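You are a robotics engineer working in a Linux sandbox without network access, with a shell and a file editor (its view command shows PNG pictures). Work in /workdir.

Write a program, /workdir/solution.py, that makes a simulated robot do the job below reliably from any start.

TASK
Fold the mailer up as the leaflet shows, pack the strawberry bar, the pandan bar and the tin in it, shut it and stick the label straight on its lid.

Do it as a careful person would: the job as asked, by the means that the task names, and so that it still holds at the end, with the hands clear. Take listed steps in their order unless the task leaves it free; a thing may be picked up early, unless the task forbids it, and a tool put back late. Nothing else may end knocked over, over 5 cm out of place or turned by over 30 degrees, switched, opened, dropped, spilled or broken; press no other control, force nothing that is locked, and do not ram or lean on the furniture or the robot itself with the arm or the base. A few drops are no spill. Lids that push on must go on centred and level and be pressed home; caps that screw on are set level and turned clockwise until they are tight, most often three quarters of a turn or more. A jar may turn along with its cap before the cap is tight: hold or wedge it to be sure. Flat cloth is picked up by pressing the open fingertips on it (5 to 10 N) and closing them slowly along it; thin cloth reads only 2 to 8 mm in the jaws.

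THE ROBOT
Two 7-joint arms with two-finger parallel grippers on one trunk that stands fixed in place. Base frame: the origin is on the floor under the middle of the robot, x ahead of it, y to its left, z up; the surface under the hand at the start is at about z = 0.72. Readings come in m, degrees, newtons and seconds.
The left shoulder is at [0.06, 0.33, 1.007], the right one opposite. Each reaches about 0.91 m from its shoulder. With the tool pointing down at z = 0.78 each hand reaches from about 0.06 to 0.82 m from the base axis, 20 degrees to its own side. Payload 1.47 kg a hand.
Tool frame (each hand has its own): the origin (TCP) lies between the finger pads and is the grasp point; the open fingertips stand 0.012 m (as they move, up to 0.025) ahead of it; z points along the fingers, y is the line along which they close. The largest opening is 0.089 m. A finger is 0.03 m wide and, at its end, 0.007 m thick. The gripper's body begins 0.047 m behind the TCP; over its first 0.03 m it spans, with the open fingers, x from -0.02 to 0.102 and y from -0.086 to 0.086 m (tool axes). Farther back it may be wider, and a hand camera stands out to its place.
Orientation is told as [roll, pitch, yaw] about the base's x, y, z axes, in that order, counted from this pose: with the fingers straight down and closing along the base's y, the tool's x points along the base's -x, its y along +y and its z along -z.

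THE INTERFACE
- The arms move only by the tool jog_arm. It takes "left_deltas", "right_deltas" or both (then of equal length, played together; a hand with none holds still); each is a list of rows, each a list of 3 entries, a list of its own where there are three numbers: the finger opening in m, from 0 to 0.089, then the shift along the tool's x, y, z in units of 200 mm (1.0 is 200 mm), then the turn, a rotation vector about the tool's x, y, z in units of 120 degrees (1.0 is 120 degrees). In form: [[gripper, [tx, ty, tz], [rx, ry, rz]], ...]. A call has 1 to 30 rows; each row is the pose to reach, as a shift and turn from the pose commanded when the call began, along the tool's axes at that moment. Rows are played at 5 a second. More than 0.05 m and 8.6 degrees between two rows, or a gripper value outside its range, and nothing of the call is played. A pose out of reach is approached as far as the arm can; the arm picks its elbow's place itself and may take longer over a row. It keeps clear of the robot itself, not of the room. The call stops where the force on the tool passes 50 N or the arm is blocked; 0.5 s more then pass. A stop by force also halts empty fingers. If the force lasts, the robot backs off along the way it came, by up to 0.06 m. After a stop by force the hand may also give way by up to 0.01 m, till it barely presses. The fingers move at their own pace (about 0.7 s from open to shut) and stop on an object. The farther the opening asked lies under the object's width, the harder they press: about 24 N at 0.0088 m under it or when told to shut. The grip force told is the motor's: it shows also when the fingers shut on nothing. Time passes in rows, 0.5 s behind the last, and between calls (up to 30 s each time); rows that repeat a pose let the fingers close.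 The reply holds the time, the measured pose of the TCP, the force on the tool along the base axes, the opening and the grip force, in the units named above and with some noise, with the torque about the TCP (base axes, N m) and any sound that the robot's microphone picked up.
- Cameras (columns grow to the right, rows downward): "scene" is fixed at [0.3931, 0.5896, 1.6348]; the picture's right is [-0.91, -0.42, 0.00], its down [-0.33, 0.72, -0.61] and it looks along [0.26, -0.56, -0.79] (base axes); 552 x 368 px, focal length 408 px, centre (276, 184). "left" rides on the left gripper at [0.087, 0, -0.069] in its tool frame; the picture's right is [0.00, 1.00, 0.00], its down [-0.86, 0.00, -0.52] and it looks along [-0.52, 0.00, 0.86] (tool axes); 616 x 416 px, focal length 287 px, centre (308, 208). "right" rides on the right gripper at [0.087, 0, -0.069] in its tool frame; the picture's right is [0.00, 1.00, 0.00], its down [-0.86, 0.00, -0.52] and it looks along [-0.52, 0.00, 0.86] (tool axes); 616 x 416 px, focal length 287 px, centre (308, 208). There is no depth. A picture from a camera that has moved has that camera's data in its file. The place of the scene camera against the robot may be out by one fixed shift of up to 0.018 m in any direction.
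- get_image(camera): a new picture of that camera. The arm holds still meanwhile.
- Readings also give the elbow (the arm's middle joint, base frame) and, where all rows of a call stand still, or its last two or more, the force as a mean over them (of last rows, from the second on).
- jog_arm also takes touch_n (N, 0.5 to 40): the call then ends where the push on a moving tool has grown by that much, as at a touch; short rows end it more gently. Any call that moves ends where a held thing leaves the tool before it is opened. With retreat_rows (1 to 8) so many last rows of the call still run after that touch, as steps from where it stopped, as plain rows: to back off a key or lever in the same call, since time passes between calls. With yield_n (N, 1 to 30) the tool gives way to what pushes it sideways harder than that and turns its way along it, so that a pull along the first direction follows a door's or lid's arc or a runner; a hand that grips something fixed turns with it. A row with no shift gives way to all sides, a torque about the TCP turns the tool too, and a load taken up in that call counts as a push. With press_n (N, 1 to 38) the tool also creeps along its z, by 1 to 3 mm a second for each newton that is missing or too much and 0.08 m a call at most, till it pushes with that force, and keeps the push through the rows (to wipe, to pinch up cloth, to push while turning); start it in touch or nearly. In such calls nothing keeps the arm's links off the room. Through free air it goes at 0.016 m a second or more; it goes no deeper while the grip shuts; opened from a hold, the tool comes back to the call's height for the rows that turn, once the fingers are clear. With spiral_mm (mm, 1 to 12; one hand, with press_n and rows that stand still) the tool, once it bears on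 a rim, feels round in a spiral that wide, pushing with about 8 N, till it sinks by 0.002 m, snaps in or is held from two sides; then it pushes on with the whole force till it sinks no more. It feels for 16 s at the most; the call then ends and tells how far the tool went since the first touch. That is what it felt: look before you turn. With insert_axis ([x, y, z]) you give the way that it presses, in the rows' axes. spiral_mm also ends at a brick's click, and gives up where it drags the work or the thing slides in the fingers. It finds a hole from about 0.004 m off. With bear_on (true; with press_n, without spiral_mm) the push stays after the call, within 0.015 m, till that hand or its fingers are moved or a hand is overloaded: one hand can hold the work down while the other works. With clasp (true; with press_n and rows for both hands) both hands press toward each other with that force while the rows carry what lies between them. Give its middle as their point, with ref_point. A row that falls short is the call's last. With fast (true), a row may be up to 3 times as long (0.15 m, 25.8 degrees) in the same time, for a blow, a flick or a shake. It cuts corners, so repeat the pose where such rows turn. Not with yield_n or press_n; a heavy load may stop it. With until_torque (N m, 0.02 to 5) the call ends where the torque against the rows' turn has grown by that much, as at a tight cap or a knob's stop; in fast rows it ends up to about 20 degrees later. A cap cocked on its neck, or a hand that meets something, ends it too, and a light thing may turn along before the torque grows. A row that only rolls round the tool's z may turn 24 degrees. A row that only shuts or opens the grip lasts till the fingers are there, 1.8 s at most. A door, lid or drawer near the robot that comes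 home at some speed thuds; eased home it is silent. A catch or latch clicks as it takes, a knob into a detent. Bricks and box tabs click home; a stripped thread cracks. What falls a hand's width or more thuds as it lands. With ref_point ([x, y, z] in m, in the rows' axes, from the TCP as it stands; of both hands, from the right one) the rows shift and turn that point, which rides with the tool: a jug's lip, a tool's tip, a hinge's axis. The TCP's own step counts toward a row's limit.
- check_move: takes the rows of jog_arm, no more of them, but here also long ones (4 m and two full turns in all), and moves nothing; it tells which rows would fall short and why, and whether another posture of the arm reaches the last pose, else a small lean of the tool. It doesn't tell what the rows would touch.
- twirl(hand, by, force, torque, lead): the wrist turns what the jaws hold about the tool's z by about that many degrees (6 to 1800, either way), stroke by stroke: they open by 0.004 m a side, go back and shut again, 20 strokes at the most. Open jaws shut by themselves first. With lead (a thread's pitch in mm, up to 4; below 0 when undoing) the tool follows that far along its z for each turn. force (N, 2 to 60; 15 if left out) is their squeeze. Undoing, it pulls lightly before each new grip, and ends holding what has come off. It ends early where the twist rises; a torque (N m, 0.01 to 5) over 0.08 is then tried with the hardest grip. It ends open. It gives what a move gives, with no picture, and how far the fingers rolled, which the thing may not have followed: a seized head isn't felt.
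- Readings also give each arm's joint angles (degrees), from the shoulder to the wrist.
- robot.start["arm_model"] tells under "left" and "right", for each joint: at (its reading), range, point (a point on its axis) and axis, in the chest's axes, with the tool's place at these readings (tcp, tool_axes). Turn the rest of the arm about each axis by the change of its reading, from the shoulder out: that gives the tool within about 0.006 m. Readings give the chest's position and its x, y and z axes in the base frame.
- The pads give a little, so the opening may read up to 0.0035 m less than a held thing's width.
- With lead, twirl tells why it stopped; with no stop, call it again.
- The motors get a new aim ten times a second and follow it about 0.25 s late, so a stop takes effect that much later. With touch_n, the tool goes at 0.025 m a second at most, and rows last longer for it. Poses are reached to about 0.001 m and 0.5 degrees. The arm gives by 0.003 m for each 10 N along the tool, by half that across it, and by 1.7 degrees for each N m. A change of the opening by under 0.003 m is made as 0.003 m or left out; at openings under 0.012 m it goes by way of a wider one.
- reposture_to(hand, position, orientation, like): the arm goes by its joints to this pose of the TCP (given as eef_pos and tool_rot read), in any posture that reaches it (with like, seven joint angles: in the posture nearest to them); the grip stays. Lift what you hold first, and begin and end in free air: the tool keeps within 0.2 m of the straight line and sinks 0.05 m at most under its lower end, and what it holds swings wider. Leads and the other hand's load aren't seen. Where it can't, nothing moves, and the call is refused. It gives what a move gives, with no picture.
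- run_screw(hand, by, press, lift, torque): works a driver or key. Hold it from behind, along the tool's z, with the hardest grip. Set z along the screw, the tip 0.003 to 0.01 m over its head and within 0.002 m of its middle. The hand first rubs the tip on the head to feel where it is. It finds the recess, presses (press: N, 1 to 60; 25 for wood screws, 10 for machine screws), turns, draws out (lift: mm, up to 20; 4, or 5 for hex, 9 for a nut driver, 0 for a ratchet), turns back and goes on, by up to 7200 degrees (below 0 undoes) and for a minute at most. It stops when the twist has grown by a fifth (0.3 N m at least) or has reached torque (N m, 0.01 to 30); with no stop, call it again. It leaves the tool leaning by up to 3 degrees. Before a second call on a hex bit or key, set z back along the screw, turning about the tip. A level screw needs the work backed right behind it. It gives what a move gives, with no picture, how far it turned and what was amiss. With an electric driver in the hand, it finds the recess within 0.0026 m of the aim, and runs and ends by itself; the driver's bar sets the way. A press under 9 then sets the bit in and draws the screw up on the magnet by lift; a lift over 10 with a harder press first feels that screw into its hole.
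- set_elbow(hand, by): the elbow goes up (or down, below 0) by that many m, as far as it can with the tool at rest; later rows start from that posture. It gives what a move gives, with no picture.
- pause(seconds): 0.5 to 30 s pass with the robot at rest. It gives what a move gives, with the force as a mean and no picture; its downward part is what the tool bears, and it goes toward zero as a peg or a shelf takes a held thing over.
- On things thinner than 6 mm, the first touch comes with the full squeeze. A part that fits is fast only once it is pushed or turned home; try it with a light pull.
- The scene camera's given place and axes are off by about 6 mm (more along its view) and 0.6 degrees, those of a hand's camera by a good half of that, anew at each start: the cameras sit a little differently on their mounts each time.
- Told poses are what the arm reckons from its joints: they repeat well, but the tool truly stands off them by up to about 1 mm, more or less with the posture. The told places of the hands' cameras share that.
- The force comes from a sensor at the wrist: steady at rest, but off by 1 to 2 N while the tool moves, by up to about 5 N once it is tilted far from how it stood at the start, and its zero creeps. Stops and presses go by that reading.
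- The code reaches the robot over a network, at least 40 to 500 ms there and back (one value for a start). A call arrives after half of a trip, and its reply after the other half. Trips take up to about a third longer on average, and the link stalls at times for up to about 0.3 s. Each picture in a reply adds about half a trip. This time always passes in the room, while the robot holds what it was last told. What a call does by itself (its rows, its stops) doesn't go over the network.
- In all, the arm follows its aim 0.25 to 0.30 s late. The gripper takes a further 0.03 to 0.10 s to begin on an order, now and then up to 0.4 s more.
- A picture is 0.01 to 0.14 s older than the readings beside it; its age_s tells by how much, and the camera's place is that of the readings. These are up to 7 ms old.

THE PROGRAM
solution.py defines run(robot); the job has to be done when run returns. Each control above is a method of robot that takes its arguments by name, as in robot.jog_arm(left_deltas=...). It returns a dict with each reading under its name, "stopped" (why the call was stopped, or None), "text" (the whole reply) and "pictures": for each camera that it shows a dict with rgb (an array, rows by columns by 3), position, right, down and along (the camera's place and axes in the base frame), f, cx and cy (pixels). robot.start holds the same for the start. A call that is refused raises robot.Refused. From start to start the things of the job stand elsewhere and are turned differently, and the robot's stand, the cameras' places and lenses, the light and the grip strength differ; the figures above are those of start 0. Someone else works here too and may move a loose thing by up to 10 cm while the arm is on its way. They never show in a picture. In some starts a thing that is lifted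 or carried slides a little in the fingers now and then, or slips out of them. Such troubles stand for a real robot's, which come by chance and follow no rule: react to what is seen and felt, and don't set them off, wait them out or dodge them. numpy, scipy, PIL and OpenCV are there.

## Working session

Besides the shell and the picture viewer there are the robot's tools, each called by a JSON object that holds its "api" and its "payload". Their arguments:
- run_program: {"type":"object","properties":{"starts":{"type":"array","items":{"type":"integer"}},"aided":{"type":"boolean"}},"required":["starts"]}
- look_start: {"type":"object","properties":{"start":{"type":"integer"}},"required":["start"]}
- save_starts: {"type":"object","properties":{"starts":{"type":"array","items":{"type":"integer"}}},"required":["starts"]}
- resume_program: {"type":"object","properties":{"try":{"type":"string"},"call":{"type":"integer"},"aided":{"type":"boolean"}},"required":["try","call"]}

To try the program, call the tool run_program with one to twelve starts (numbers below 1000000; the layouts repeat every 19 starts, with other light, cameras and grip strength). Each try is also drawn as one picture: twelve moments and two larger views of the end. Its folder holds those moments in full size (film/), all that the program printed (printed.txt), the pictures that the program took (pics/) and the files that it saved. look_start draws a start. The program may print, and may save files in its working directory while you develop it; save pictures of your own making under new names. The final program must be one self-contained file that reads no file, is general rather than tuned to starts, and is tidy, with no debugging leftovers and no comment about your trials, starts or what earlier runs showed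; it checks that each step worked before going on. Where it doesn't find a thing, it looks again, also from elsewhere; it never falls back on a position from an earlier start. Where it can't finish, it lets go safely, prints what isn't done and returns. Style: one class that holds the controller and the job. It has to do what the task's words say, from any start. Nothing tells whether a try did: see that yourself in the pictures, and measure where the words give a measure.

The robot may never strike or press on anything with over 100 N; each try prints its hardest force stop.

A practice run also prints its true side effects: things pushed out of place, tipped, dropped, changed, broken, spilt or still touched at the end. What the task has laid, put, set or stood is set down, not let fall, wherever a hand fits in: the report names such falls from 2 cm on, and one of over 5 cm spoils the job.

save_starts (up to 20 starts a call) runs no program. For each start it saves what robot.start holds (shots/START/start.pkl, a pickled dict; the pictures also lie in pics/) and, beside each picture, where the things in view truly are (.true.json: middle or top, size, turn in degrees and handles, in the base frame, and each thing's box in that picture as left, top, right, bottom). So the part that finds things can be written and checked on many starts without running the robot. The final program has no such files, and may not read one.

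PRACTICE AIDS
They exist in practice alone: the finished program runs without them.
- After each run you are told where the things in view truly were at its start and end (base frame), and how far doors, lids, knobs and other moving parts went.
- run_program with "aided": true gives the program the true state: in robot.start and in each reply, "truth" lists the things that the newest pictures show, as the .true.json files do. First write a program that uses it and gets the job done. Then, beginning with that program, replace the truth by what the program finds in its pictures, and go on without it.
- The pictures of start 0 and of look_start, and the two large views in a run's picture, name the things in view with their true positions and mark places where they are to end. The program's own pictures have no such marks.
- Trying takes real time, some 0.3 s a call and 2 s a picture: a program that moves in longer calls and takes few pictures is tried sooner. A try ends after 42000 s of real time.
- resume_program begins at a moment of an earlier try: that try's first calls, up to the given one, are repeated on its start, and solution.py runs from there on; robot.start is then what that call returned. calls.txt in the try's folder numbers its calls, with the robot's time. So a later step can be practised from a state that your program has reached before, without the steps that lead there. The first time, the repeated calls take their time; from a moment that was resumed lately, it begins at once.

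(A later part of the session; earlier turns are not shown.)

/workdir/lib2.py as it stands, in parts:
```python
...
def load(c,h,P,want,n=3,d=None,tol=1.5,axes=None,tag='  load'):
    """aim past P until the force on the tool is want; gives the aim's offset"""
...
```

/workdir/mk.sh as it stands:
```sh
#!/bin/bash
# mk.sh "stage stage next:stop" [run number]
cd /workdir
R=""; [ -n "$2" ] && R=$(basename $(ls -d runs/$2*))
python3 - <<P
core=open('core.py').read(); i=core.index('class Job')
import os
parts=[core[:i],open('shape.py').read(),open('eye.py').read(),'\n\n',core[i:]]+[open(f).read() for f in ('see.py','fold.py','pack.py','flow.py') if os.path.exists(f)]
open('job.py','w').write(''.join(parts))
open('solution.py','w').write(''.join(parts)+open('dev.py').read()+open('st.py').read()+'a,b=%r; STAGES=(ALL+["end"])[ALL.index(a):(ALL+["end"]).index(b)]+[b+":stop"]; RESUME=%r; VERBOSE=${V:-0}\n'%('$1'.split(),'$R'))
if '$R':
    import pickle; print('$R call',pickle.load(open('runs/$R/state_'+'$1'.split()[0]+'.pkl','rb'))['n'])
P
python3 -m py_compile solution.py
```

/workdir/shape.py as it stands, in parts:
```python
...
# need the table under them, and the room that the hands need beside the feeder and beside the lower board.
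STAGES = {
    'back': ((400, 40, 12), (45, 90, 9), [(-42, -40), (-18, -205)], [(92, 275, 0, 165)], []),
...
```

```bash
cd /workdir && cat see.py && cat flow.py && cat dev.py && cat st.py
```

```text
    # ---- seeing

    def snap(self, hand):
        """A picture of a hand's camera, made ready for measuring."""
        self.call('pause', seconds=0.5)
        picture = self.picture(hand)
        cast = self.cast.setdefault(hand, colour_cast(picture['rgb']))
        axes = Rotation.from_matrix(np.transpose([picture[k] for k in ('right', 'down', 'along')])).as_matrix()
        view = SimpleNamespace(hand=hand, place=1000 * np.array(picture['position']), axes=axes, focal=picture['f'],
                               centre=np.array([picture['cx'], picture['cy']]), maps=colour_maps(picture['rgb'], cast),
                               known=np.ones(picture['rgb'].shape[:2], np.float32))
        view.place, view.axes = remounted(view, self.mount[hand])
        view.known -= cv2.dilate(silhouette(view, finger_solids(self.measured(hand))), np.ones((19, 19)))
        return view

    def picture(self, hand):
        return self.robot.get_image(camera=hand)['pictures'][hand]

    def peer(self, hand, target, *how):
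        """A picture of a target from a viewpoint."""
        at = viewpoint(target, *how)
        self.approach(hand, [at], min(CLEAR, at[0][2]))
        if self.aim[hand][2] > 0:
            self.move(hand, at)
        return self.snap(hand)

    def survey(self, attempt):
        """Find the blank, true up both hand cameras on its outline and note what stands round it."""
        views, outlines = [], [panel[3] for panel in PANELS.values()]
        self.stand_back()
        for side in (1, -1):
            self.set_frame((0, 0, 0), side)
            views.append(self.peer(self.near, (470 + 40 * attempt, 180 - 70 * attempt, 0), 560, 200))
            place, score = search(views, 'card', ground_points((480, 50), 500, 6, self.table + 2), outlines,
                                  [box(-150, 330, -170, 170), box(-80, 80, -270, 270)], range(-60, 61, 3))
            if score < 0.55:
                raise RuntimeError('the blank is not in sight')
            target = min(place[0] + 70, 520), max(side * place[1], -40), 0
            views += [self.peer(self.near, target, *how) for how in TRUING_VIEWS]
            self.park(self.near)
        blank = mailer_solids({})

        def as_seen(values, view):
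            origin, axes = remounted(view, values[3:9] if view.hand == 'left' else values[9:])
            return [(s - origin) @ axes @ view.axes.T + view.place for s in placed(blank, values, self.table)]

        values, support = refine(views, 'card', as_seen, [*place] + 12 * [0], [30, 30, 10] + 2 * [4, 4, 4, .5, .5, .5],
                                 (14, 10, 6, 4, 3, 3))
        self.S(f'survey {score:.2f} {support:.2f} {values.round(1)}')
        if support < 0.75:
            raise RuntimeError('the pictures of the blank do not agree')
        self.place = values[:3]
        for view in views:
            view.place, view.axes = remounted(view, values[3:9] if view.hand == 'left' else values[9:])
        self.mount = {'left': self.mount['left'] + values[3:9], 'right': self.mount['right'] + values[9:]}
        self.find_surroundings(views)

    def find_surroundings(self, views):
        """The table's front edge, the sample board and the label on its feeder."""
        points = ground_points(self.place - [150, 0, 0], 300, 2, self.table)
        shares = [sample(v.known * (1 - silhouette(v, self.mailer())), project(v, points)) for v in views]
        light = sum(sample(v.maps['light'], project(v, points)) * share for v, share in zip(views, shares))
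        profile = light.sum(0) / (sum(shares).sum(0) + 1)
        profile = np.maximum(profile, 0.5 * profile.max())[points[0, :, 0] < self.place[0] - 50]
        self.edge = points[0, 2 + np.argmax(profile[4:] - profile[:-4]), 0]
        self.board, score = search(views, 'board', ground_points(self.place + [150, -300, 0], 330, 5, self.table + 6),
                                   [BOARD], [grown(BOARD, 20)], range(0, 180, 5))
        self.S(f'edge {self.edge:.0f} board {self.board.round()} {score:.2f}')
        if score < 0.4:
            raise RuntimeError('the sample board is not in sight')
        self.label = self.find_label(views, self.place + [170, 300, 0], 330)

    def find_label(self, views, near, reach):
        """The white label, framed on three sides by its dark feeder."""
        place, score = search(views, 'label', ground_points(near, reach, 4, self.table + FEEDER_HEIGHT), [LABEL],
                              [box(-22, 95, -59, 59), LABEL], range(-70, 71, 4))
        place, support = refine(views, 'label', lambda v, _: placed([prism(LABEL, 0, 0.2)], v, self.table + FEEDER_HEIGHT),
                                place, (5, 5, 8), (6, 4, 3, 3))
        self.S(f'label {place.round(1)} {score:.2f} {support:.2f}')
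        if score < 0.5:
            raise RuntimeError('the label is not in sight')
        return place

    def mailer(self):
        return placed(mailer_solids(self.folds), self.place, self.table)

    def look(self, expected=None):
        """Measure the mailer's place and folds from both sides; the folds just worked on may be at any angle."""
        for attempt in range(3):
            views = []
            for hand in HANDS:
                self.rise(hand)
            for side in (1, -1):
                self.set_frame((*self.place[:2], 0), side)
                views.append(self.peer(self.near, (10, 20, 70), 400 + 40 * attempt, 190 + 10 * attempt, 8, 28))
            self.place, folds, support = measure_mailer(views, self.place, self.folds, expected or {}, self.table)
            self.report(views, folds, support, expected)
            if support > 0.45:
                self.folds = folds
                return
        raise RuntimeError('the mailer does not look as it should')

    # ---- placing the mailer

    def best_place(self, stage, side):
        """The cheapest place for a stage, by the arms' comfort and the room there and on the way; and its cost."""
        ideal, leeway, supports, tall, low = STAGES[stage]
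        flat = self.folds.get('back', 0) < 70
        grid = np.mgrid[330:self.place[0] + 30 if flat else 620:12, -170:210:12, -24:25:4].reshape(3, -1).T
        places = np.vstack([self.place, grid])
        cost = (((places * [1, side, side] - ideal) / leeway) ** 2).sum(1)
        cost[1:] += 0.7
        for x, y in supports:
            cost += np.maximum(self.edge + 10 - places[:, 0] - x * cos(places[:, 2]) + side * y * sin(places[:, 2]), 0)
        for polygon, place, height, rooms in ((FEEDER, self.label, 80, tall), (BOARD, self.board, 35, low)):
            polygon = placed([prism(polygon, 0, 0)[:4]], place, 0)[0]
            card = [(*np.sort(s[:, 0])[[0, -1]], *np.sort(side * s[:, 1])[[0, -1]])
                    for s in mailer_solids(self.folds) if s[:, 2].min() < height]
            cost += np.maximum(12 - clearance(places, side, polygon, card + rooms), 0) ** 2 / 25
            for part in (0.33, 0.66):
                cost += np.maximum(4 - clearance(self.place + part * (places - self.place), side, polygon, card), 0) ** 2 / 25
        return places[np.argmin(cost)], cost.min()

    def make_room(self, stage, *sides):
        """Move the mailer where a stage is best done, from the better of the sides, and work in that frame."""
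        side = min(sides, key=lambda s: self.best_place(stage, s)[1])
        for _ in range(2):
            place, cost = self.best_place(stage, side)
            self.S(f'room {stage} {side} {self.place.round()} -> {place.round()} cost {cost:.1f}')
            if np.allclose(place, self.place):
                break
            self.slide(place)
            self.look()
        self.set_frame(self.place, side)

    def slide(self, place):
        """Move the mailer to (x, y, yaw): held by its front wall, or under two fingertips while that lies flat."""
        upright = self.folds.get('front', 0) > 70
        grip = pose([-56.4, 0, 48], tool(90)) if upright else pose([-25, 0, 3], tool(180), OPEN)
        options = []
        for side in (1, -1):
            self.set_frame(place, side)
            end = self.to_base(grip)
            self.set_frame(self.place, side)
            end = self.to_frame(end)
            options.append((self.posture(self.near, [up(grip, 300), grip, end])[0], side, end))
        _, side, end = max(options, key=lambda option: option[0])
        self.set_frame(self.place, side)
        hand = self.near
        self.approach(hand, [grip, end])
        if upright:
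            self.move(hand, opened(up(grip, 70), 44), step=45)
            self.move(hand, opened(grip, 44), step=20)
            self.move(hand, grip, settle=1)
            self.move(hand, up(grip, 1), up(end, 1), end, step=10, angle=3)
            self.move(hand, opened(end, 30), opened(up(end, 60), 30))
        else:
            self.move(hand, up(grip, 12), step=45)
            self.hold_down(hand, grip, 14)
            sunk = self.aimed(hand)[0] - grip[0]
            self.move(hand, shifted(end, sunk), step=10, angle=3)
            self.S('dragged', hand)
            del self.held[hand]
            self.move(hand, up(end, 30), step=8)
        self.place = place

    # ---- the job

    def persist(self, step, tries=3):
        """Repeat a step that ends in a setback."""
        for attempt in range(tries):
            try:
                return step(attempt)
            except RuntimeError as setback:
                if attempt == tries - 1:
                    raise
                print(f'Trying again: {setback}.')
                self.withdraw()

    def work(self, action, *arguments, **wanted):
        """Work on the mailer and look at it, until each named fold has its least angle; the other is the usual one."""
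        for _ in range(4):
            try:
                action(*arguments)
            except RuntimeError as setback:
                print(f'Looking again: {setback}.')
                self.withdraw()
            self.look({name: usual for name, (_, usual) in wanted.items()})
            short = [name for name, (least, _) in wanted.items() if self.folds[name] < least]
            if not short:
                return
        raise RuntimeError(f'the {short[0]} fold does not hold')

    def fold_walls(self):
        self.work(self.raise_back, back=(30, 52))
        self.work(self.crease_back, back=(87, 93), lid=(-20, 3))
        self.work(self.raise_front, front=(28, 52))
        self.work(self.crease_front, front=(87, 93))

    def fold_sides(self):
        first = min((1, -1), key=lambda side: self.best_place('side', side)[1])
        for side in (first, -first):
            name = HANDS[side < 0]
            self.work(self.fold_ears, side, **{f'{name} {end} ear': (60, 80) for end in ('back', 'front')})
            self.work(self.fold_side, side, **{f'{name} {part}': (75, 90) for part in ('outer', 'top', 'inner')})

    def pack(self, item, y, pushed):
        def attempt_it(attempt):
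            self.take(item, attempt)
            self.put(item, y, pushed)

        self.persist(attempt_it, 4)
        self.pic('right')

import pickle
np.set_printoptions(suppress=True)
SHORT=lambda n:n.replace('mailer ','').replace(' wall','').replace('left ','L').replace('right ','R').replace(' ','').replace('backear','be').replace('frontear','fe').replace('lidwing','w').replace('wing','w').replace('outer','o').replace('inner','i').replace('flap','')
class Dev(Job):
    def note(s,o,name):
        s.n+=1
        if o.get('truth'):
            s.new=set()
            for t in o['truth']: s.T[t['name']]=t; s.new.add(t['name'])
        s.log.append({k:v for k,v in o.items() if k!='pictures'}); s.log[-1].update(n=s.n,name=name)
    def call(s,name,**kw):
        try: o=getattr(s.robot,name)(**kw)
        except s.robot.Refused as e: s.n+=1; print(f'  !{s.n} refused',kw.get('hand'),str(e)[:70]); raise
        s.note(o,name); s.reply=o
        x=[l for l in o['text'].split('\n') if l and not l.startswith(('left_','right_','chest','time_s','stops so')) and 'joints allow' not in l]
        x=[l for l in x if not('touch_n' in kw and 'as was asked' in l) and not(name=='reposture_to' and 'went by' in l) and name!='pause']
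        if x: print(f'  !{s.n}',' / '.join(x)[:150])
        return o
    def picture(s,cam):
        o=s.robot.get_image(camera=cam); s.note(o,'get_image'); s.rgb=o['pictures'][cam]['rgb']; return o['pictures'][cam]
    pic=picture
    def snap(s,h):
        v=Job.snap(s,h); v.rgb=s.rgb; return v
    def approach(s,h,path,*a,**k):
        e=Job.approach(s,h,path,*a,**k)
        if e<5 and VERBOSE: print('  ease',h,round(e))
        return e
    def true_place(s):
        m=s.T['mailer']; return np.array([1000*m['centre'][0],1000*m['centre'][1],(m['yaw']+180)%180-90])
    def move(s,*a,**k):
        try: Job.move(s,*a,**k)
        except RuntimeError: s.S('STOP',a[0],1); s.pic('scene'); raise
    def S(s,tag,h=None,loud=0):
        h=h or s.near; f=lambda v,n=1:' '.join(f'{x:.{n}f}' for x in v); t=f"{tag}: F {f(s.force(h))} g {s.opening(h):.0f}/{s.reply[h+'_finger_force']:.0f}"
        if tag.startswith(('room','survey','label')) or 'board' in tag: t=tag; loud=not(tag.startswith('room') and tag.count(str(s.place.round()))==2)
        elif 'mailer' in s.T:
            m=s.T['mailer']; c=s.axes.T@(1000*np.array(m['centre'])-s.origin)
            ang={SHORT(n):s.T[n]['now'] for n in sorted(s.new) if 'now' in s.T[n] and n.startswith('mailer')}
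            t+=' | '+' '.join(f'{k}={v:.0f}' for k,v in ang.items() if abs(v-s.shown.get(k,0))>1.5); s.shown.update({k:v for k,v in ang.items() if abs(v-s.shown.get(k,0))>1.5})
            if 'mailer' in s.new and (np.abs(c[:2]).max()>2.5 or m['tilt']): t+=f" | {f(c,0)} {m['yaw']} t{m['tilt']}"
        s.trace.append(f'{s.n} {t}')
        if VERBOSE or loud: print(t)
    def report(s,views,folds,support,expected):
        tr={SHORT(n):t['now'] for n,t in s.T.items() if 'now' in t}; t=f'look@{s.n} s{support:.2f}'
        if 'mailer' in s.T: t+=f' err {(s.place-s.true_place()).round(1)}'
        t+=' '+' '.join(f"{SHORT(k)}={v:.0f}"+(f"({tr[SHORT(k)]:.0f})" if SHORT(k) in tr else '') for k,v in folds.items() if k in (expected or {}) or abs(v-tr.get(SHORT(k),v))>6)
        s.trace.append(t); print(t)
        pickle.dump(dict(views=[{**{k:getattr(v,k) for k in('hand','place','axes','focal','centre')},'known':v.known>0.5,'png':cv2.imencode('.png',v.rgb)[1],'cast':s.cast[v.hand]} for v in views],place=s.place,folds=s.folds,found=folds,expected=expected,T=dict(s.T)),open(f'look_{s.n}.pkl','wb'))
    def report_item(s,item,place,score,support):
        t=s.T.get(item); s.S(f'spot {item[:3]} {place.round()} {score:.2f} {support:.2f}'+(f" err {(place[:2]-1000*np.array(t['centre'][:2])).round(1)}" if t else ''),'right')
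def run(robot):
    c=Dev.__new__(Dev)
    if RESUME:
        c.__dict__.update(pickle.load(open(f'/workdir/runs/{RESUME}/state_{STAGES[0].split(":")[0]}.pkl','rb'))); c.robot=robot; c.reply={**c.last,**robot.start}
    else:
        c.n=0; c.shown={}; c.T={t['name']:t for t in robot.start.get('truth') or []}; c.new=set(c.T); c.__init__(robot)
    c.log=[]; c.trace=[]
    try:
        for name in STAGES:
            a=name.split(':'); c.last={k:v for k,v in c.reply.items() if k!='pictures'}
            pickle.dump({k:v for k,v in c.__dict__.items() if k not in('robot','reply','log','rgb')},open(f'state_{a[0]}.pkl','wb')); c.trace.append(f'== {a[0]} @{c.n} t={c.reply["time_s"]:.0f}')
            if VERBOSE: print(c.trace[-1])
            if a[-1]=='stop' or globals()['st_'+a[0]](c) is False: break
    except RuntimeError as e: print('GAVE UP',e)
    finally: pickle.dump(c.log,open('log.pkl','wb')); open('trace.txt','w').write('\n'.join(c.trace)+'\n')

def st_survey(c): c.persist(c.survey)
def st_back(c): c.work(c.raise_back, back=(30, 52))
def st_back2(c): c.work(c.crease_back, back=(87, 93), lid=(-20, 3))
def st_front(c): c.work(c.raise_front, front=(28, 52))
def st_front2(c): c.work(c.crease_front, front=(87, 93)); c.first=min((1, -1), key=lambda side: c.best_place('side', side)[1])
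def ears(c,side): c.work(c.fold_ears, side, **{f'{HANDS[side<0]} {end} ear': (60, 80) for end in ('back', 'front')})
def wall(c,side): c.work(c.fold_side, side, **{f'{HANDS[side<0]} {part}': (75, 90) for part in ('outer', 'top', 'inner')})
def st_ears(c): ears(c,c.first)
def st_side(c): wall(c,c.first)
def st_ears2(c): ears(c,-c.first)
def st_side2(c): wall(c,-c.first)
def rel(c,n):
    if n not in c.T: return n
    t=c.T[n]; m=c.true_place(); p=turn(Z,-m[2])@(1000*np.array(t['centre'])-[m[0],m[1],720]); return f"{n[:3]} {p.round(0)} {(t['yaw']-m[2]+90)%180-90:.0f} t{t['tilt']}"
def st_tin(c): c.make_room('pack',1); c.pack('tin',-8,-52)
def st_bar1(c): c.pack('strawberry bar',11,51)
def st_bar2(c): c.pack('pandan bar',-1,None); print(*[rel(c,n) for n in ITEMS],sep='; '); c.look(); c.make_room('shut',-1)
def st_wing1(c): c.work(c.fold_wing,1,**{'left wing':(86,92)})
def st_wing2(c): c.work(c.fold_wing,-1,**{'right wing':(86,92)})
def st_lid(c): c.work(c.shut_lid,lid=(85,91),tuck=(75,89))
def rep(c,tag,f0):
    t=c.T.get('label')
    if t: c.S(f"label {tag} g {c.opening('left'):.1f} {c.to_frame((1000*np.array(t['centre']),np.eye(3),0))[0].round()} {t['yaw']} t{t['tilt']}")
def st_peel(c): c.peel_label()
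def st_lay(c): c.lay_label()
def st_dab(c): c.press_label()
ALL='survey back back2 front front2 ears side ears2 side2 tin bar1 bar2 wing1 wing2 lid peel lay dab'.split()
```

```bash
cd /workdir && cat fold.py && cat pack.py
```

```text
    # ---- folding

    def scoop(self, edge, outward, aside, flip, pin, push):
        """Get the outer finger's pad behind a panel's edge while the far hand pins the floor at pin.

        One corner of the pad is pressed to the edge and rolled up with it, then the other corner is swung
        in lower down. Gives the edge's offset from where it was expected.
        """
        hand, out, lift = self.near, compass(outward), 28 * sin(14) + 0.5

        def corner(gap, height, *tilt):
            p = pose([*edge, height] + gap * out, hook_axes(outward, aside, *tilt), OPEN, (-14 * aside, OPEN / 2, 0))
            return flipped(p) if flip else p

        self.move(self.far, up(pin, 8), other=[corner(7, 10, 6, 2.5, 0)], step=45)
        down = self.touch(hand, corner(7, -6, 6, 2.5, 0), force=2, step=2)
        height = down[0][2] - corner(7, 0, 6, 2.5, 0)[0][2]
        self.hold_down(self.far, pin, 33)
        contact, give = corner(0, height, 6, 2.5, 0), self.compliance(hand)
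        aim = 2 * out - give @ (3 * Z + 2 * out)
        for _ in range(12):
            self.move(hand, shifted(contact, aim), step=3, settle=1)
            force = self.force(hand)
            missing = push + force[2] - force @ out
            if missing < 1 and force[2] > 1.5:
                break
            aim = aim - give @ (np.clip(missing, -2, 3) * (force[2] > 1.5) * out + np.clip(3 - force[2], -1, 2) * Z)
        offset = (self.actual(hand)[0] - contact[0]) @ out * out + height * Z
        self.S(f'edge {offset.round(1)}')
        by = offset - self.compliance(hand) @ (push * out)
        self.move(hand, shifted(corner(0, lift, 6, 3, 14), by), step=5, angle=4)
        self.move(hand, shifted(corner(0, lift, 0, 3.5, 14), by), shifted(corner(4, lift, -9, 5, 14), by), step=5, angle=3)
        self.S('scooped')
        return offset

    def pressed(self, path, steps, offset, outward, slant=0.):
        """A lifting path aimed into the edge, so that the pad keeps its friction hold."""
        give, out = self.compliance(self.near), compass(outward)
        result = []
        for p, (angle, push, *_) in zip(path, steps):
            along = cos(slant) * (cos(angle) * out + sin(angle) * Z) + sin(slant) * compass(outward + 90)
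            result.append(shifted(p, (offset @ along - offset[2] * along[2]) * along + offset[2] * Z - push * give @ along))
        return result

    def raise_back(self):
        self.make_room('back', 1)
        near, far = self.near, self.far
        path = [flipped(on_wing(angle, 164.8, *rest)) for angle, _, *rest in BACK_LIFT]
        first = flipped(pose([237, 97, 0], hook_axes(19.3, 1, 6, 2.5, 0), OPEN, (-14, OPEN / 2, 0)))
        pin = pose([-25, -40, 7], tool(-90, -5, -18))
        self.approach(near, [first, path[0], path[-1]], 280)
        self.approach(far, [pin])
        offset = self.scoop((230.4, 95), 19.3, 1, True, pin, 6.5)
        lift = self.pressed(path, BACK_LIFT, offset, 0, 19.3)
        self.move(near, lift[0], step=6, angle=4)
        self.move(near, *lift[1:3], step=10)
        self.move(near, *lift[3:], step=18)
        self.S('back up')
        self.move(near, *path[-2:2:-1], shifted(path[3], [16, 0, -4]), shifted(path[3], [20, 0, 100]), step=25)
        self.let_up(far)

    def crease_back(self):
        self.make_room('back', 1)
        near, far = self.near, self.far

        def behind(angle, radius, depth, along, *lean):
            point = [56.4 + radius * cos(angle) + 1.5 * sin(angle), along, 1.5 + radius * sin(angle) - 1.5 * cos(angle)]
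            return pose(point, tool(0, *lean), 0, (-15, 0, -depth))

        path = [behind(*step) for step in BACK_CREASE]
        pin = pose([0, -205, 5], tool(0, 0, -15))
        self.approach(near, [path[0], path[5], path[8], path[-1]], 280)
        self.approach(far, [pin])
        self.move(far, up(pin, 8), other=[up(path[0], 70)], step=45)
        self.hold_down(far, pin, 32)
        self.move(near, *path[:9], step=20)
        self.move(near, *path[9:12], step=12)
        self.overbend(lambda angle: behind(angle, 62, 0, 40, 4, 6), 135)
        free = behind(84, 150, 0, 118, 10, 24)
        self.move(near, *path[11:5:-1], free, shifted(free, [15, 70, 40]), step=20)
        self.let_up(far)

    def overbend(self, at, start):
        """Press a wall far over and give the crease time to set."""
        self.move(self.near, at(start), at(146), at(155), step=6, settle=10)
        self.move(self.near, at(161), step=3, settle=10)
        self.move(self.near, at(166), step=3, settle=18)
        self.S('166')
        self.move(self.near, at(150), at(start), step=8)

    def raise_front(self):
        self.make_room('front', 1, -1)
        near, far = self.near, self.far
        path = [on_front(angle, 74.6, *rest) for angle, _, *rest in FRONT_LIFT]
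        first = flipped(pose([-138, 30, 0], hook_axes(180, -1, 6, 2.5, 0), OPEN, (14, OPEN / 2, 0)))
        pin = pose([12, -15, 9], tool(-90, 0, -22))
        over = [on_front(angle, 63, 0, 0, 14, 8, 22) for angle in (80, 90)]
        self.approach(near, [first, path[1], path[-1], over[-1]])
        self.approach(far, [pin])
        offset = self.scoop((-131, 30), 180, -1, True, pin, 6.5)
        lift = self.pressed(path, FRONT_LIFT, offset, 180)
        self.move(near, *lift[:3], step=8)
        self.move(near, *lift[3:], *over, step=7)
        self.S('front up')
        rest = [on_front(angle, 76, 12, 0, 14, 8, 22) for angle in (68, 54, 36)]
        self.move(near, over[0], *rest, shifted(rest[-1], [-14, 0, 0]), shifted(rest[-1], [-16, 0, 60]), step=12)
        self.let_up(far)

    def crease_front(self):
        self.make_room('front', 1, -1)
        near, far = self.near, self.far

        def behind(angle, radius, depth):
            point = [-56.4 - radius * cos(angle) - 1.5 * sin(angle), -40, 1.5 + radius * sin(angle) - 1.5 * cos(angle)]
            return pose(point, tool(75, -14, 10), 0, (10, 7, -depth))

        hook = [behind(32, 86, 12)] + [behind(angle, 75, 12) for angle in (36, 50, 64)]
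        over = [behind(angle, 63, 0) for angle in (78, 92, 105, 118, 130, 158)]
        pin = pose([-15, -205, 5], tool(0, 0, -18))
        self.approach(near, [hook[0], over[1], over[-1]])
        self.approach(far, [pin])
        self.move(far, up(pin, 8), other=[up(hook[0], 30)], step=45)
        self.hold_down(far, pin, 32)
        self.move(near, *hook, *over[:5], step=12)
        self.overbend(lambda angle: behind(angle, 63, 0), 135)
        self.move(near, *over[-2::-1], behind(60, 80, 12), behind(66, 170, 12), step=15)
        self.let_up(far)

    def fold_ear(self, end):
        """Sweep the ear of the back (end 1) or front (end -1) wall round, pushing low down by its foot."""
        path = [pose([end * (56.4 + 0.1 * z - radius * sin(angle)), 89.8 + radius * cos(angle), z], tool(*lean))
                for angle, radius, z, *lean in EAR_SWEEP[end]]
        start = shifted(path[0], [0, 45, 20])
        self.approach(self.near, [start, *path[::3]])
        self.move(self.near, up(start, 60), start, path[0], step=45)
        self.move(self.near, *path[1:], step=9, settle=3)
        self.move(self.near, *path[-2:3:-1], shifted(path[4], [0, 50, 40]), step=15)
        self.S('ear rest')

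    def fold_ears(self, side):
        self.make_room('side', side)
        pin = self.pin_floor()
        self.move(self.far, up(pin, 8), step=45)
        self.hold_down(self.far, pin, 22)
        self.fold_ear(1)
        self.fold_ear(-1)
        self.leave_floor()

    def pin_floor(self):
        pin = pose([-18, -12, 6], tool(180, 0, -11))
        entry = shifted(pin, [-24, 0, 90])
        self.approach(self.far, [entry, pin])
        self.move(self.far, entry, up(pin, 70), up(pin, 30), step=30)
        return pin

    def leave_floor(self):
        self.let_up(self.far, 25)
        here = self.aimed(self.far)
        self.move(self.far, shifted(here, [0, -15, 55]), shifted(here, [-20, -60, 90]), shifted(here, [-20, -130, 130]))

    def fold_side(self, side):
        self.make_room('side', side)
        near, far = self.near, self.far
        path = [on_hinge(93, 90, -1, -14, angle, 155.2, *rest) for angle, _, *rest in SIDE_LIFT]
        first = pose([-14, 255, 0], hook_axes(90, -1, 6, 2.5, 0), OPEN, (14, OPEN / 2, 0))

        def rolled(roll, reach, pitch, opening, finger):
            point = panel_point({'left outer': 90, 'left top': roll / 2, 'left inner': roll / 2}, 'left inner',
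                                (-12, 175.2 + reach, 0))
            return pose(point, tool(180, 0, pitch), opening, (0, finger * opening / 2, 0))

        over = [rolled(roll, 62, pitch, 18, 1) for roll, pitch in ((5, 20), (20, 24), (35, 28), (52, 28), (65, 24), (78, 20))]
        self.approach(near, [first, path[1], path[-1], over[-1]])
        offset = self.scoop((-14, 248.5), 90, -1, False, self.pin_floor(), 4.5)
        lift = self.pressed(path, SIDE_LIFT, offset, 90)
        self.move(near, lift[0], step=6, angle=4)
        self.move(near, *lift[1:3], step=10)
        self.move(near, *lift[3:], step=12)
        self.S('side up')
        self.move(near, *over[:4], step=8)
        self.leave_floor()
        self.move(near, *over[4:], step=8)
        self.S('roll 78')
        self.move(near, rolled(88, 60, 20, 18, 1), *(rolled(88, 58, 20, g, 1) for g in (12, 6, 0)), step=5)
        self.move(near, rolled(90, 55, -10, 0, -1), step=5)
        self.move(near, *(rolled(92, 54, -10, g, -1) for g in range(8, 81, 8)), step=6)
        self.move(near, rolled(95, 54, 12, 80, -1), step=6, angle=4)
        steps = []
        for roll in range(102, 167, 8):
            pitch, reach = np.interp(roll, (95, 140, 166), (12, 5, 0)), np.interp(roll, (95, 140), (54, 66))
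            inset = 95.5 - rolled(roll, reach, 0, 0, 0)[0][1]
            steps.append(rolled(roll, reach, pitch, inset / cos(pitch), -1))
        self.move(near, *steps[:6], step=6)
        self.S('roll 142')
        self.move(near, *steps[6:], step=6)
        self.S('roll 166')
        low = pose([-12, 89.6, 12], tool(180), 6)
        self.move(near, opened(shifted(low, [0, -3, 0]), 14), opened(low, 0), step=3, settle=4)
        self.S('squeeze')
        self.move(near, low, settle=2)
        low = up(low, -4)
        for force in (20, 30, 42):
            self.bear(near, low, force * Z, within=4, along=np.outer(Z, Z))
        self.S(f'pushed {self.actual(near)[0][2] - 25:.1f}')
        self.move(near, self.aimed(near), settle=10)
        self.move(near, up(low, 2), step=4)
        self.move(near, opened(up(low, 2), 24), settle=1)
        self.move(near, opened(up(low, 20), 60), opened(up(low, 95), 70))

    def stand_back(self):
        """Both hands up, out to their sides and into a known posture."""
        for hand in HANDS:
            self.park(hand)

    # ---- packing

    def spot(self, item, view, near, reach, foot=None):
        """Where a thing lies in a view, as (x, y, yaw, height of its foot); None if it is not seen."""
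        solid = TIN if item == 'tin' else BAR
        shape = cv2.convexHull(solid[:, :2].astype(np.float32))[:, 0]
        view.maps['tin'] *= 1 - cv2.dilate(silhouette(view, self.mailer()), np.ones((7, 7)))
        place, score = search([view], item, ground_points(near, reach, 3, self.table + 20), [shape], [grown(shape, 12)],
                              [0] if item == 'tin' else range(0, 180, 6))
        if foot is None:
            on_board = np.abs((place - self.board)[:2] @ turn(Z, self.board[2])[:2, :2]) < (100, 75)
            foot = 6. * on_board.all()
        place, support = refine([view], item, lambda v, _: placed([solid], v, self.table + foot), place, (8, 8, 8),
                                (12, 8, 5, 4))
        self.report_item(item, place, score, support)
        return np.r_[place, foot] if score > 0.5 else None

    def grip_on(self, item, place):
        width, _, lean, ahead, _ = ITEMS[item]
        yaws = (-40, 0, 40) if item == 'tin' else (place[2], place[2] + 180)
        if item == 'tin':
            yaws = self.board[2] + np.array([0, 180])
        return [pose([*place[:2], place[3] + 4 + 15 * sin(-lean)] + compass(yaw) * ahead, turn(Z, yaw) @ tool(180, lean), width)
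                for yaw in yaws]

    def take(self, item, attempt):
        """Find a thing, look again from just over it, and pick it up."""
        hand, width = 'right', ITEMS[item][0]
        self.park('left')
        self.set_frame((0, 0, 0))
        view = self.peer(hand, (self.board[0] - 40 * attempt, self.board[1], 0), 370 + 50 * attempt, 165 - 20 * attempt, 0, -8)
        place = self.spot(item, view, self.board, 280 + 60 * attempt)
        grip = None
        for _ in range(4):
            if place is None:
                raise RuntimeError(f'the {item} is not in sight')
            last, grips = grip, self.grip_on(item, place)
            if last is None or np.linalg.norm(last[0] - min(grips, key=lambda p: np.linalg.norm(p[1] - last[1]))[0]) > 25:
                grip = max(grips, key=lambda p: self.posture(hand, [up(p, 200), p])[0])
                self.approach(hand, [grip], 290)
                self.move(hand, opened(up(grip, 70), width + 24), step=45)
            else:
                grip = min(grips, key=lambda p: np.linalg.norm(p[1] - last[1]))
                self.move(hand, opened(up(grip, 70), width + 24))
                break
            place = self.spot(item, self.snap(hand), place, 150)
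        if self.touch(hand, opened(grip, width + 24), force=8, step=5):
            raise RuntimeError(f'something is in the way of the fingers at the {item}')
        for opening in (width + 4, width - 3):
            self.move(hand, opened(grip, opening), settle=3)
        self.S('grip', hand)
        self.move(hand, opened(up(grip, 30), width - 3), step=10, carrying=True, settle=3)
        self.S('lifted', hand)
        self.pic(hand)
        if self.reply[hand + '_finger_force'] < 4:
            raise RuntimeError(f'the {item} is not in the hand')

    def put(self, item, y, pushed):
        hand = 'right'
        width, height, lean, ahead, x = ITEMS[item]
        self.set_frame(self.place)
        axes = tool(180, lean)
        down = pose([x + ahead, y, 3 + 4 + 15 * sin(-lean)], axes, width)
        held = lambda p: opened(p, self.aim[hand][2])
        entry = shifted(down, [-30, 0, 130])
        self.approach(hand, [held(entry), held(down)])
        self.move(hand, held(entry), held(up(down, 80)), step=30, carrying=True)
        self.move(hand, held(up(down, 6)), step=15, carrying=True)
        self.S('low', hand)
        at = self.touch(hand, held(up(down, -5)), force=5, step=2) or down
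        self.S(f'down {at[0][2] - down[0][2]:.1f}', hand)
        self.move(hand, opened(up(at, 0.5), width + 5), settle=2)
        above = up(down, height + 2)
        self.move(hand, opened(above, width + 5), step=12)
        if pushed is not None:
            way = np.sign(pushed - y)
            finger = lambda at, z: pose([x, at - way * (width / 2 + 7.5), z], tool(180, min(lean, -10), -0.3 * (at - y)))
            self.move(hand, opened(above, 0), finger(y - 5 * way, height + 14), settle=2)
            self.move(hand, finger(y - 5 * way, 10), finger(pushed, 10), step=8, settle=1)
            self.S('pushed', hand)
            self.move(hand, finger(pushed - 4 * way, 10), finger(pushed - 4 * way, 40), step=12)
        here = self.aimed(hand)
        self.move(hand, up(here, 50), shifted(here, [-40, 0, 110]))

    # ---- shutting

    def fold_wing(self, side):
        self.set_frame(self.place, side)
        near, far = self.near, self.far
        peak = 156 if self.folds.get(near + ' wing', 0) < 70 else 163

        def sweep(angle):
            lean = [np.interp(angle, *np.array(WING_SWEEP).T[[0, i]]) for i in (1, 2)]
            point = panel_point({'back': 90, 'left wing': angle}, 'left wing', (198, 134, 0))
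            return against(point, compass(angle), tool(90, *lean))

        path = [sweep(angle) for angle in np.r_[-22:peak - 10:15, peak]]
        start = shifted(path[0], [0, 25, 60])
        grip = pose(on_lid(0, 'tuck', 22, -35, 0, 1.5), tool(-90, 0, -25))
        self.approach(near, [start, *path[::4], path[-1]])
        self.approach(far, [grip])
        self.move(far, opened(up(grip, 70), 60), opened(grip, 60), step=25)
        self.move(far, grip, settle=2)
        self.move(near, start, path[0], step=30)
        self.move(near, *path[1:5], step=10)
        self.move(near, *path[5:-1], step=10)
        self.move(near, path[-1], step=5, settle=25)
        self.S('peak')
        self.move(near, *path[-2:4:-1], shifted(path[5], [0, 50, 50]), step=15)
        self.let_go_tuck()

    def let_go_tuck(self):
        here = opened(self.aimed(self.far), 50)
        self.move(self.far, here, settle=1)
        self.move(self.far, shifted(here, -75 * here[1][:, 2]))

    def steady_box(self):
        """The near hand bears on its side wall, clear of the wing's way."""
        pin = pose([0, 101.5, 74.5], tool(90, 0, 28))
        self.approach(self.near, [pin])
        self.move(self.near, shifted(pin, [0, 30, 60]), up(pin, 8), step=45)
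        self.hold_down(self.near, pin, 24)

    def crease_tuck(self):
        far = self.far
        bend = [pose(on_lid(0, 'tuck', 44, -56, tuck, 1.5), turn(Y, -tuck) @ tool(-90, 0, -80)) for tuck in range(0, 97, 12)]
        start = opened(shifted(bend[0], [0, -60, 10]), 56)
        self.steady_box()
        self.approach(far, [start, *bend[::4]])
        self.move(far, start, opened(bend[0], 56), step=25)
        self.move(far, bend[0], settle=2)
        self.move(far, *bend[1:], step=12, settle=15)
        self.S('tuck 96', far)
        self.move(far, *bend[-2:4:-1], step=12)
        self.let_go_tuck()
        self.S('tuck rest', far)

    def astride(self, lid, tuck, reach, tilt, opening=None):
        """The front finger's tip on the tuck flap and, unless an opening is given, the other's on the lid."""
        axes = tool(-90, -tilt)
        front = on_lid(lid, 'tuck', reach, -10, tuck)
        if opening is None:
            normal = np.array([cos(lid), 0, sin(lid)])
            opening = (on_lid(lid, 'lid', 0) - front) @ normal / cos(lid - tilt)
        thick = np.interp(lid + tuck - tilt, (80, 100), (6.5, 0))
        return pose(front, axes, opening, (0, opening / 2 + thick, 0))

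    def tuck_in(self):
        near, far = self.near, self.far
        bend = [self.astride(0, tuck, np.interp(tuck, (57, 112), (50, 44)), 0, 80) for tuck in (30, *range(46, 113, 11))]
        swing = [self.astride(lid, 114, 42, 0.45 * lid) for lid in range(0, 63, 6)]
        self.approach(far, [bend[0], bend[-1], swing[-1]])
        self.move(far, up(bend[0], 30), bend[0], step=30)
        self.move(far, *bend[1:5], step=6)
        self.move(far, *bend[5:], step=6)
        self.S('112', far)
        self.move(far, *(self.astride(0, 113, 43, 0, g) for g in (70, 60, 50)), swing[0], step=6)
        self.move(far, *swing[1:4], step=8)
        self.move(far, *swing[4:7], step=8)
        self.move(far, *swing[7:], step=8)
        self.S('60', far)

        def pressing(lid, opening):
            return pose(on_lid(lid, 'lid', 74, -10), tool(-90, np.interp(lid, (60, 90), (-27, -8))), opening, (0, -opening / 2, 0))

        self.move(far, pressing(65, 52), pressing(69, 60), pressing(73, 68), step=4)
        self.S('73', far)
        self.move(far, pressing(80, 72), pressing(86, 72), step=4)
        self.S('86', far)
        self.move(far, pressing(90, 72), step=2, settle=10)
        self.S('90', far)
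        self.move(far, up(pressing(90, 72), 30), shifted(pressing(90, 72), [0, -80, 120]))

    def shut_lid(self):
        self.set_frame(self.place, -1)
        self.crease_tuck()
        self.tuck_in()
        top = pose([-40, -10, 78.3], tool(-90))
        self.move(self.far, up(top, 30), up(top, 8), step=30, settle=2)
        self.touch(self.far, up(top, -9), force=10, step=2)
        self.S(f'pressed z {self.actual(self.far)[0][2] - 24.4:.1f}', self.far)
        self.move(self.far, up(top, 40))
        self.let_up(self.near)

    # ---- label

    def peel_label(self):
        """Scoop up the label's free left corner, pinch it and peel the rest off the feeder."""
        hand = 'left'
        at = lambda *how, **more: up(on_label(*how, **more), FEEDER_HEIGHT + 0.6)
        self.park('right')
        self.set_frame((0, 0, 0))
        self.label = self.find_label([self.peer(hand, (*self.label[:2], FEEDER_HEIGHT), 300, 200, -5)], self.label, 200)
        self.set_frame(self.label)
        under = shifted(at(30), [-17, 0, -17])
        self.approach(hand, [under, at(0), at(0, roll=25)])
        self.move(hand, shifted(under, [-25, 0, 70]), shifted(under, [-20, 0, 0]), step=40)
        self.move(hand, under, shifted(at(30), [-11, 0, -6]), at(30), step=6)
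        self.move(hand, at(20), at(10), at(0), settle=2)
        rep(self,'pinch',0)
        self.move(hand, at(0, roll=25), up(at(0, roll=25), 6), step=4, angle=5, carrying=True, settle=1)
        self.move(hand, shifted(at(0, roll=25), [-10, 5, 40]), shifted(at(0, roll=10), [-30, 0, 130]), step=15, carrying=True, settle=3)
        rep(self,'up',0)
        self.pic('left')

    def lay_label(self):
        """Drape the label on the lid; the right hand pins it while the left one draws its finger out."""
        hand = 'left'
        self.set_frame(self.place)
        at = lambda *how, **more: shifted(on_label(*how, **more), [0, LABEL_Y, 77.5])
        over = shifted(at(0, roll=10), [22, -22, 90])
        pin = pose([30, LABEL_Y - 33, 78], tool(-90, 8, -20))
        self.move(hand, up(over, 40), over, step=30, angle=5, carrying=True, settle=3)
        self.move(hand, shifted(at(0, roll=10), [20, -20, 50]), shifted(at(0, roll=10), [6, -6, 12]), up(at(0), 1), step=8, carrying=True, settle=2)
        rep(self,'laid',0)
        self.approach('right', [pin])
        self.move('right', up(pin, 12), step=45)
        self.hold_down('right', pin, 10)
        self.move(hand, *(up(at(g), 1) for g in (10, 20, 30)), settle=2)
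        self.move(hand, shifted(at(30), [-14, 0, 6]), shifted(at(30), [-30, 0, 10]), step=5)
        self.move(hand, shifted(at(30), [-60, 30, 100]))
        self.let_up('right')
        self.park(hand)
        rep(self,'free',0)

    def press_label(self):
        hand = 'right'
        for x, y in ((0, 0), (0, -1), (1, -1), (1, 0), (1, 1), (0, 1), (-1, -1), (-1, 0), (-1, 1)):
            spot = pose([30.7 * x, LABEL_Y + 33.3 * y, 77], tool(-90))
            self.move(hand, up(spot, 14), up(spot, 3), step=15)
            self.move(hand, up(self.touch(hand, up(spot, -10), force=6, step=2) or spot, -2.5), settle=2)
            self.move(hand, up(spot, 14), step=15)
        rep(self,'dabbed',0)
        self.stand_back()
```

```bash
cd /workdir && sed -i 's/^STAGES = {/SITES = {/' shape.py && sed -i 's/= STAGES\[stage\]/= SITES[stage]/' see.py && sed -i 's/range(-70, 71, 4)/range(-44, 45, 4)/' see.py && grep -n "STAGES" t1[0-9].py | head; cat sv.py; ls runs | tail -5; ls runs/066*; python3 - <<'E'
import json,glob
for i in range(19):
    T={}
    for f in glob.glob(f'/workdir/shots/{i}/**/*.true.json',recursive=True):
        d=json.load(open(f))
        for t in (d if isinstance(d,list) else d.get('things',[])):
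            T[t['name']]=t
    print(i,[(n,[round(1000*x) for x in T[n]['centre'][:2]],T[n]['yaw']) for n in T if n in('label','mailer')])
E
```

```text
exec(open('/workdir/job.py').read())
import glob,pickle,sys
from PIL import Image
np.set_printoptions(suppress=True,linewidth=200,precision=2)
def surveys():
    for f in sorted(glob.glob('/workdir/runs/*/survey.pkl')):
        D,T=pickle.load(open(f,'rb')); yield int(f.split('start')[1].split('/')[0]),D,T
def tplace(t): return np.array([1000*t['centre'][0],1000*t['centre'][1],(t['yaw']+180)%180-90])
def prj(p,P):
    D=np.asarray(P)/1000-p['position']; z=D@p['along']
    return np.stack([p['cx']+p['f']*(D@p['right'])/z,p['cy']+p['f']*(D@p['down'])/z],-1)
def mkview(p,hand,cast,mount=np.zeros(6),g=0):
    axes=np.array([p['right'],p['down'],p['along']]).T; axes=Rotation.from_matrix(axes).as_matrix()
    v=SimpleNamespace(hand=hand,place=1000*np.array(p['position']),axes=axes,focal=p['f'],centre=np.array([p['cx'],p['cy']]),maps=colour_maps(p['rgb'],cast),known=np.ones(p['rgb'].shape[:2],np.float32),rgb=p['rgb'])
    cv2.fillPoly(v.known,[np.array([(285-1.45*g,232),(331+1.45*g,232),(375+1.45*g,330),(430+g,395),(616,400),(616,416),(0,416),(0,400),(186-g,395),(241-1.45*g,330)],np.int32)],0)
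    v.place=v.place+v.axes@mount[:3]; v.axes=v.axes@turn(mount[3:],1)
    return v
def views_of(D):
    cast={h:colour_cast([d[2] for d in D if d[1]==h][0]['rgb']) for h in HANDS}
    return {(t,h):mkview(p,h,cast[h]) for t,h,p in D if h!='scene'}
FLAT=mailer_solids({})
def calib(D):
    V=views_of(D); polys=[p[3] for p in PANELS.values()]
    pl,sc=search([V['over',h] for h in HANDS],'card',ground_points((480,50),500,6,722),polys,[box(-150,330,-170,170),box(-80,80,-270,270)],range(-60,61,3))
    def model(v,view):
        k=3+6*(view.hand=='right'); mt=v[k:k+6]; R=view.axes@turn(mt[3:],1)
        return [(s-view.place-view.axes@mt[:3])@R@view.axes.T+view.place for s in placed(FLAT,v[:3],720)]
    r,sup=refine([v for k,v in V.items() if k[0]!='thing'],'card',model,[*pl]+[0]*12,[30,30,10]+[4,4,4,.5,.5,.5]*2,(14,10,6,4,3,3))
    for v in V.values():
        mt=r[3:9] if v.hand=='left' else r[9:]; v.place=v.place+v.axes@mt[:3]; v.axes=v.axes@turn(mt[3:],1)
    return V,r,sup
065_start26
065_start27
065_start28
066_start38
066_start52
runs/066_start38:
calls.txt
film
film.png
log.pkl
pics
printed.txt
solution.py
state_back.pkl
state_survey.pkl
trace.txt

runs/066_start52:
calls.txt
film
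film.png
log.pkl
pics
printed.txt
solution.py
state_back.pkl
state_survey.pkl
trace.txt
0 [('mailer', [498, 5], -72.0), ('label', [713, 310], -79.0)]
1 [('mailer', [372, -25], -97.0), ('label', [544, 245], -93.0)]
2 [('mailer', [453, 88], -94.0), ('label', [652, 405], -113.0)]
3 [('mailer', [424, 41], -94.0), ('label', [532, 311], -101.0)]
4 [('mailer', [377, -13], -76.0), ('label', [566, 267], -106.0)]
5 [('mailer', [388, 100], -88.0), ('label', [562, 351], -107.0)]
6 [('mailer', [401, 29], -77.0), ('label', [583, 296], -97.0)]
7 [('mailer', [419, 91], -111.0), ('label', [564, 363], -74.0)]
8 [('mailer', [415, 62], -90.0), ('label', [549, 342], -88.0)]
9 [('mailer', [451, 27], -72.0), ('label', [662, 394], -97.0)]
10 [('mailer', [504, 124], -88.0), ('label', [674, 364], -68.0)]
11 [('mailer', [407, 73], -91.0), ('label', [591, 378], -83.0)]
12 [('mailer', [405, 82], -79.0), ('label', [637, 365], -66.0)]
13 [('mailer', [346, 150], -83.0), ('label', [537, 440], -77.0)]
14 [('mailer', [524, 162], -120.0), ('label', [733, 386], -89.0)]
15 [('mailer', [376, 30], -63.0), ('label', [536, 333], -72.0)]
16 [('mailer', [560, 16], -87.0), ('label', [691, 333], -120.0)]
17 [('mailer', [467, 7], -112.0), ('label', [639, 349], -93.0)]
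18 [('mailer', [390, 7], -82.0), ('label', [628, 374], -105.0)]
```

```bash
cd /workdir && sed -i 's/STAGES/SITES/g' t17.py; ./mk.sh "survey end"
```

```text
(no output)
```

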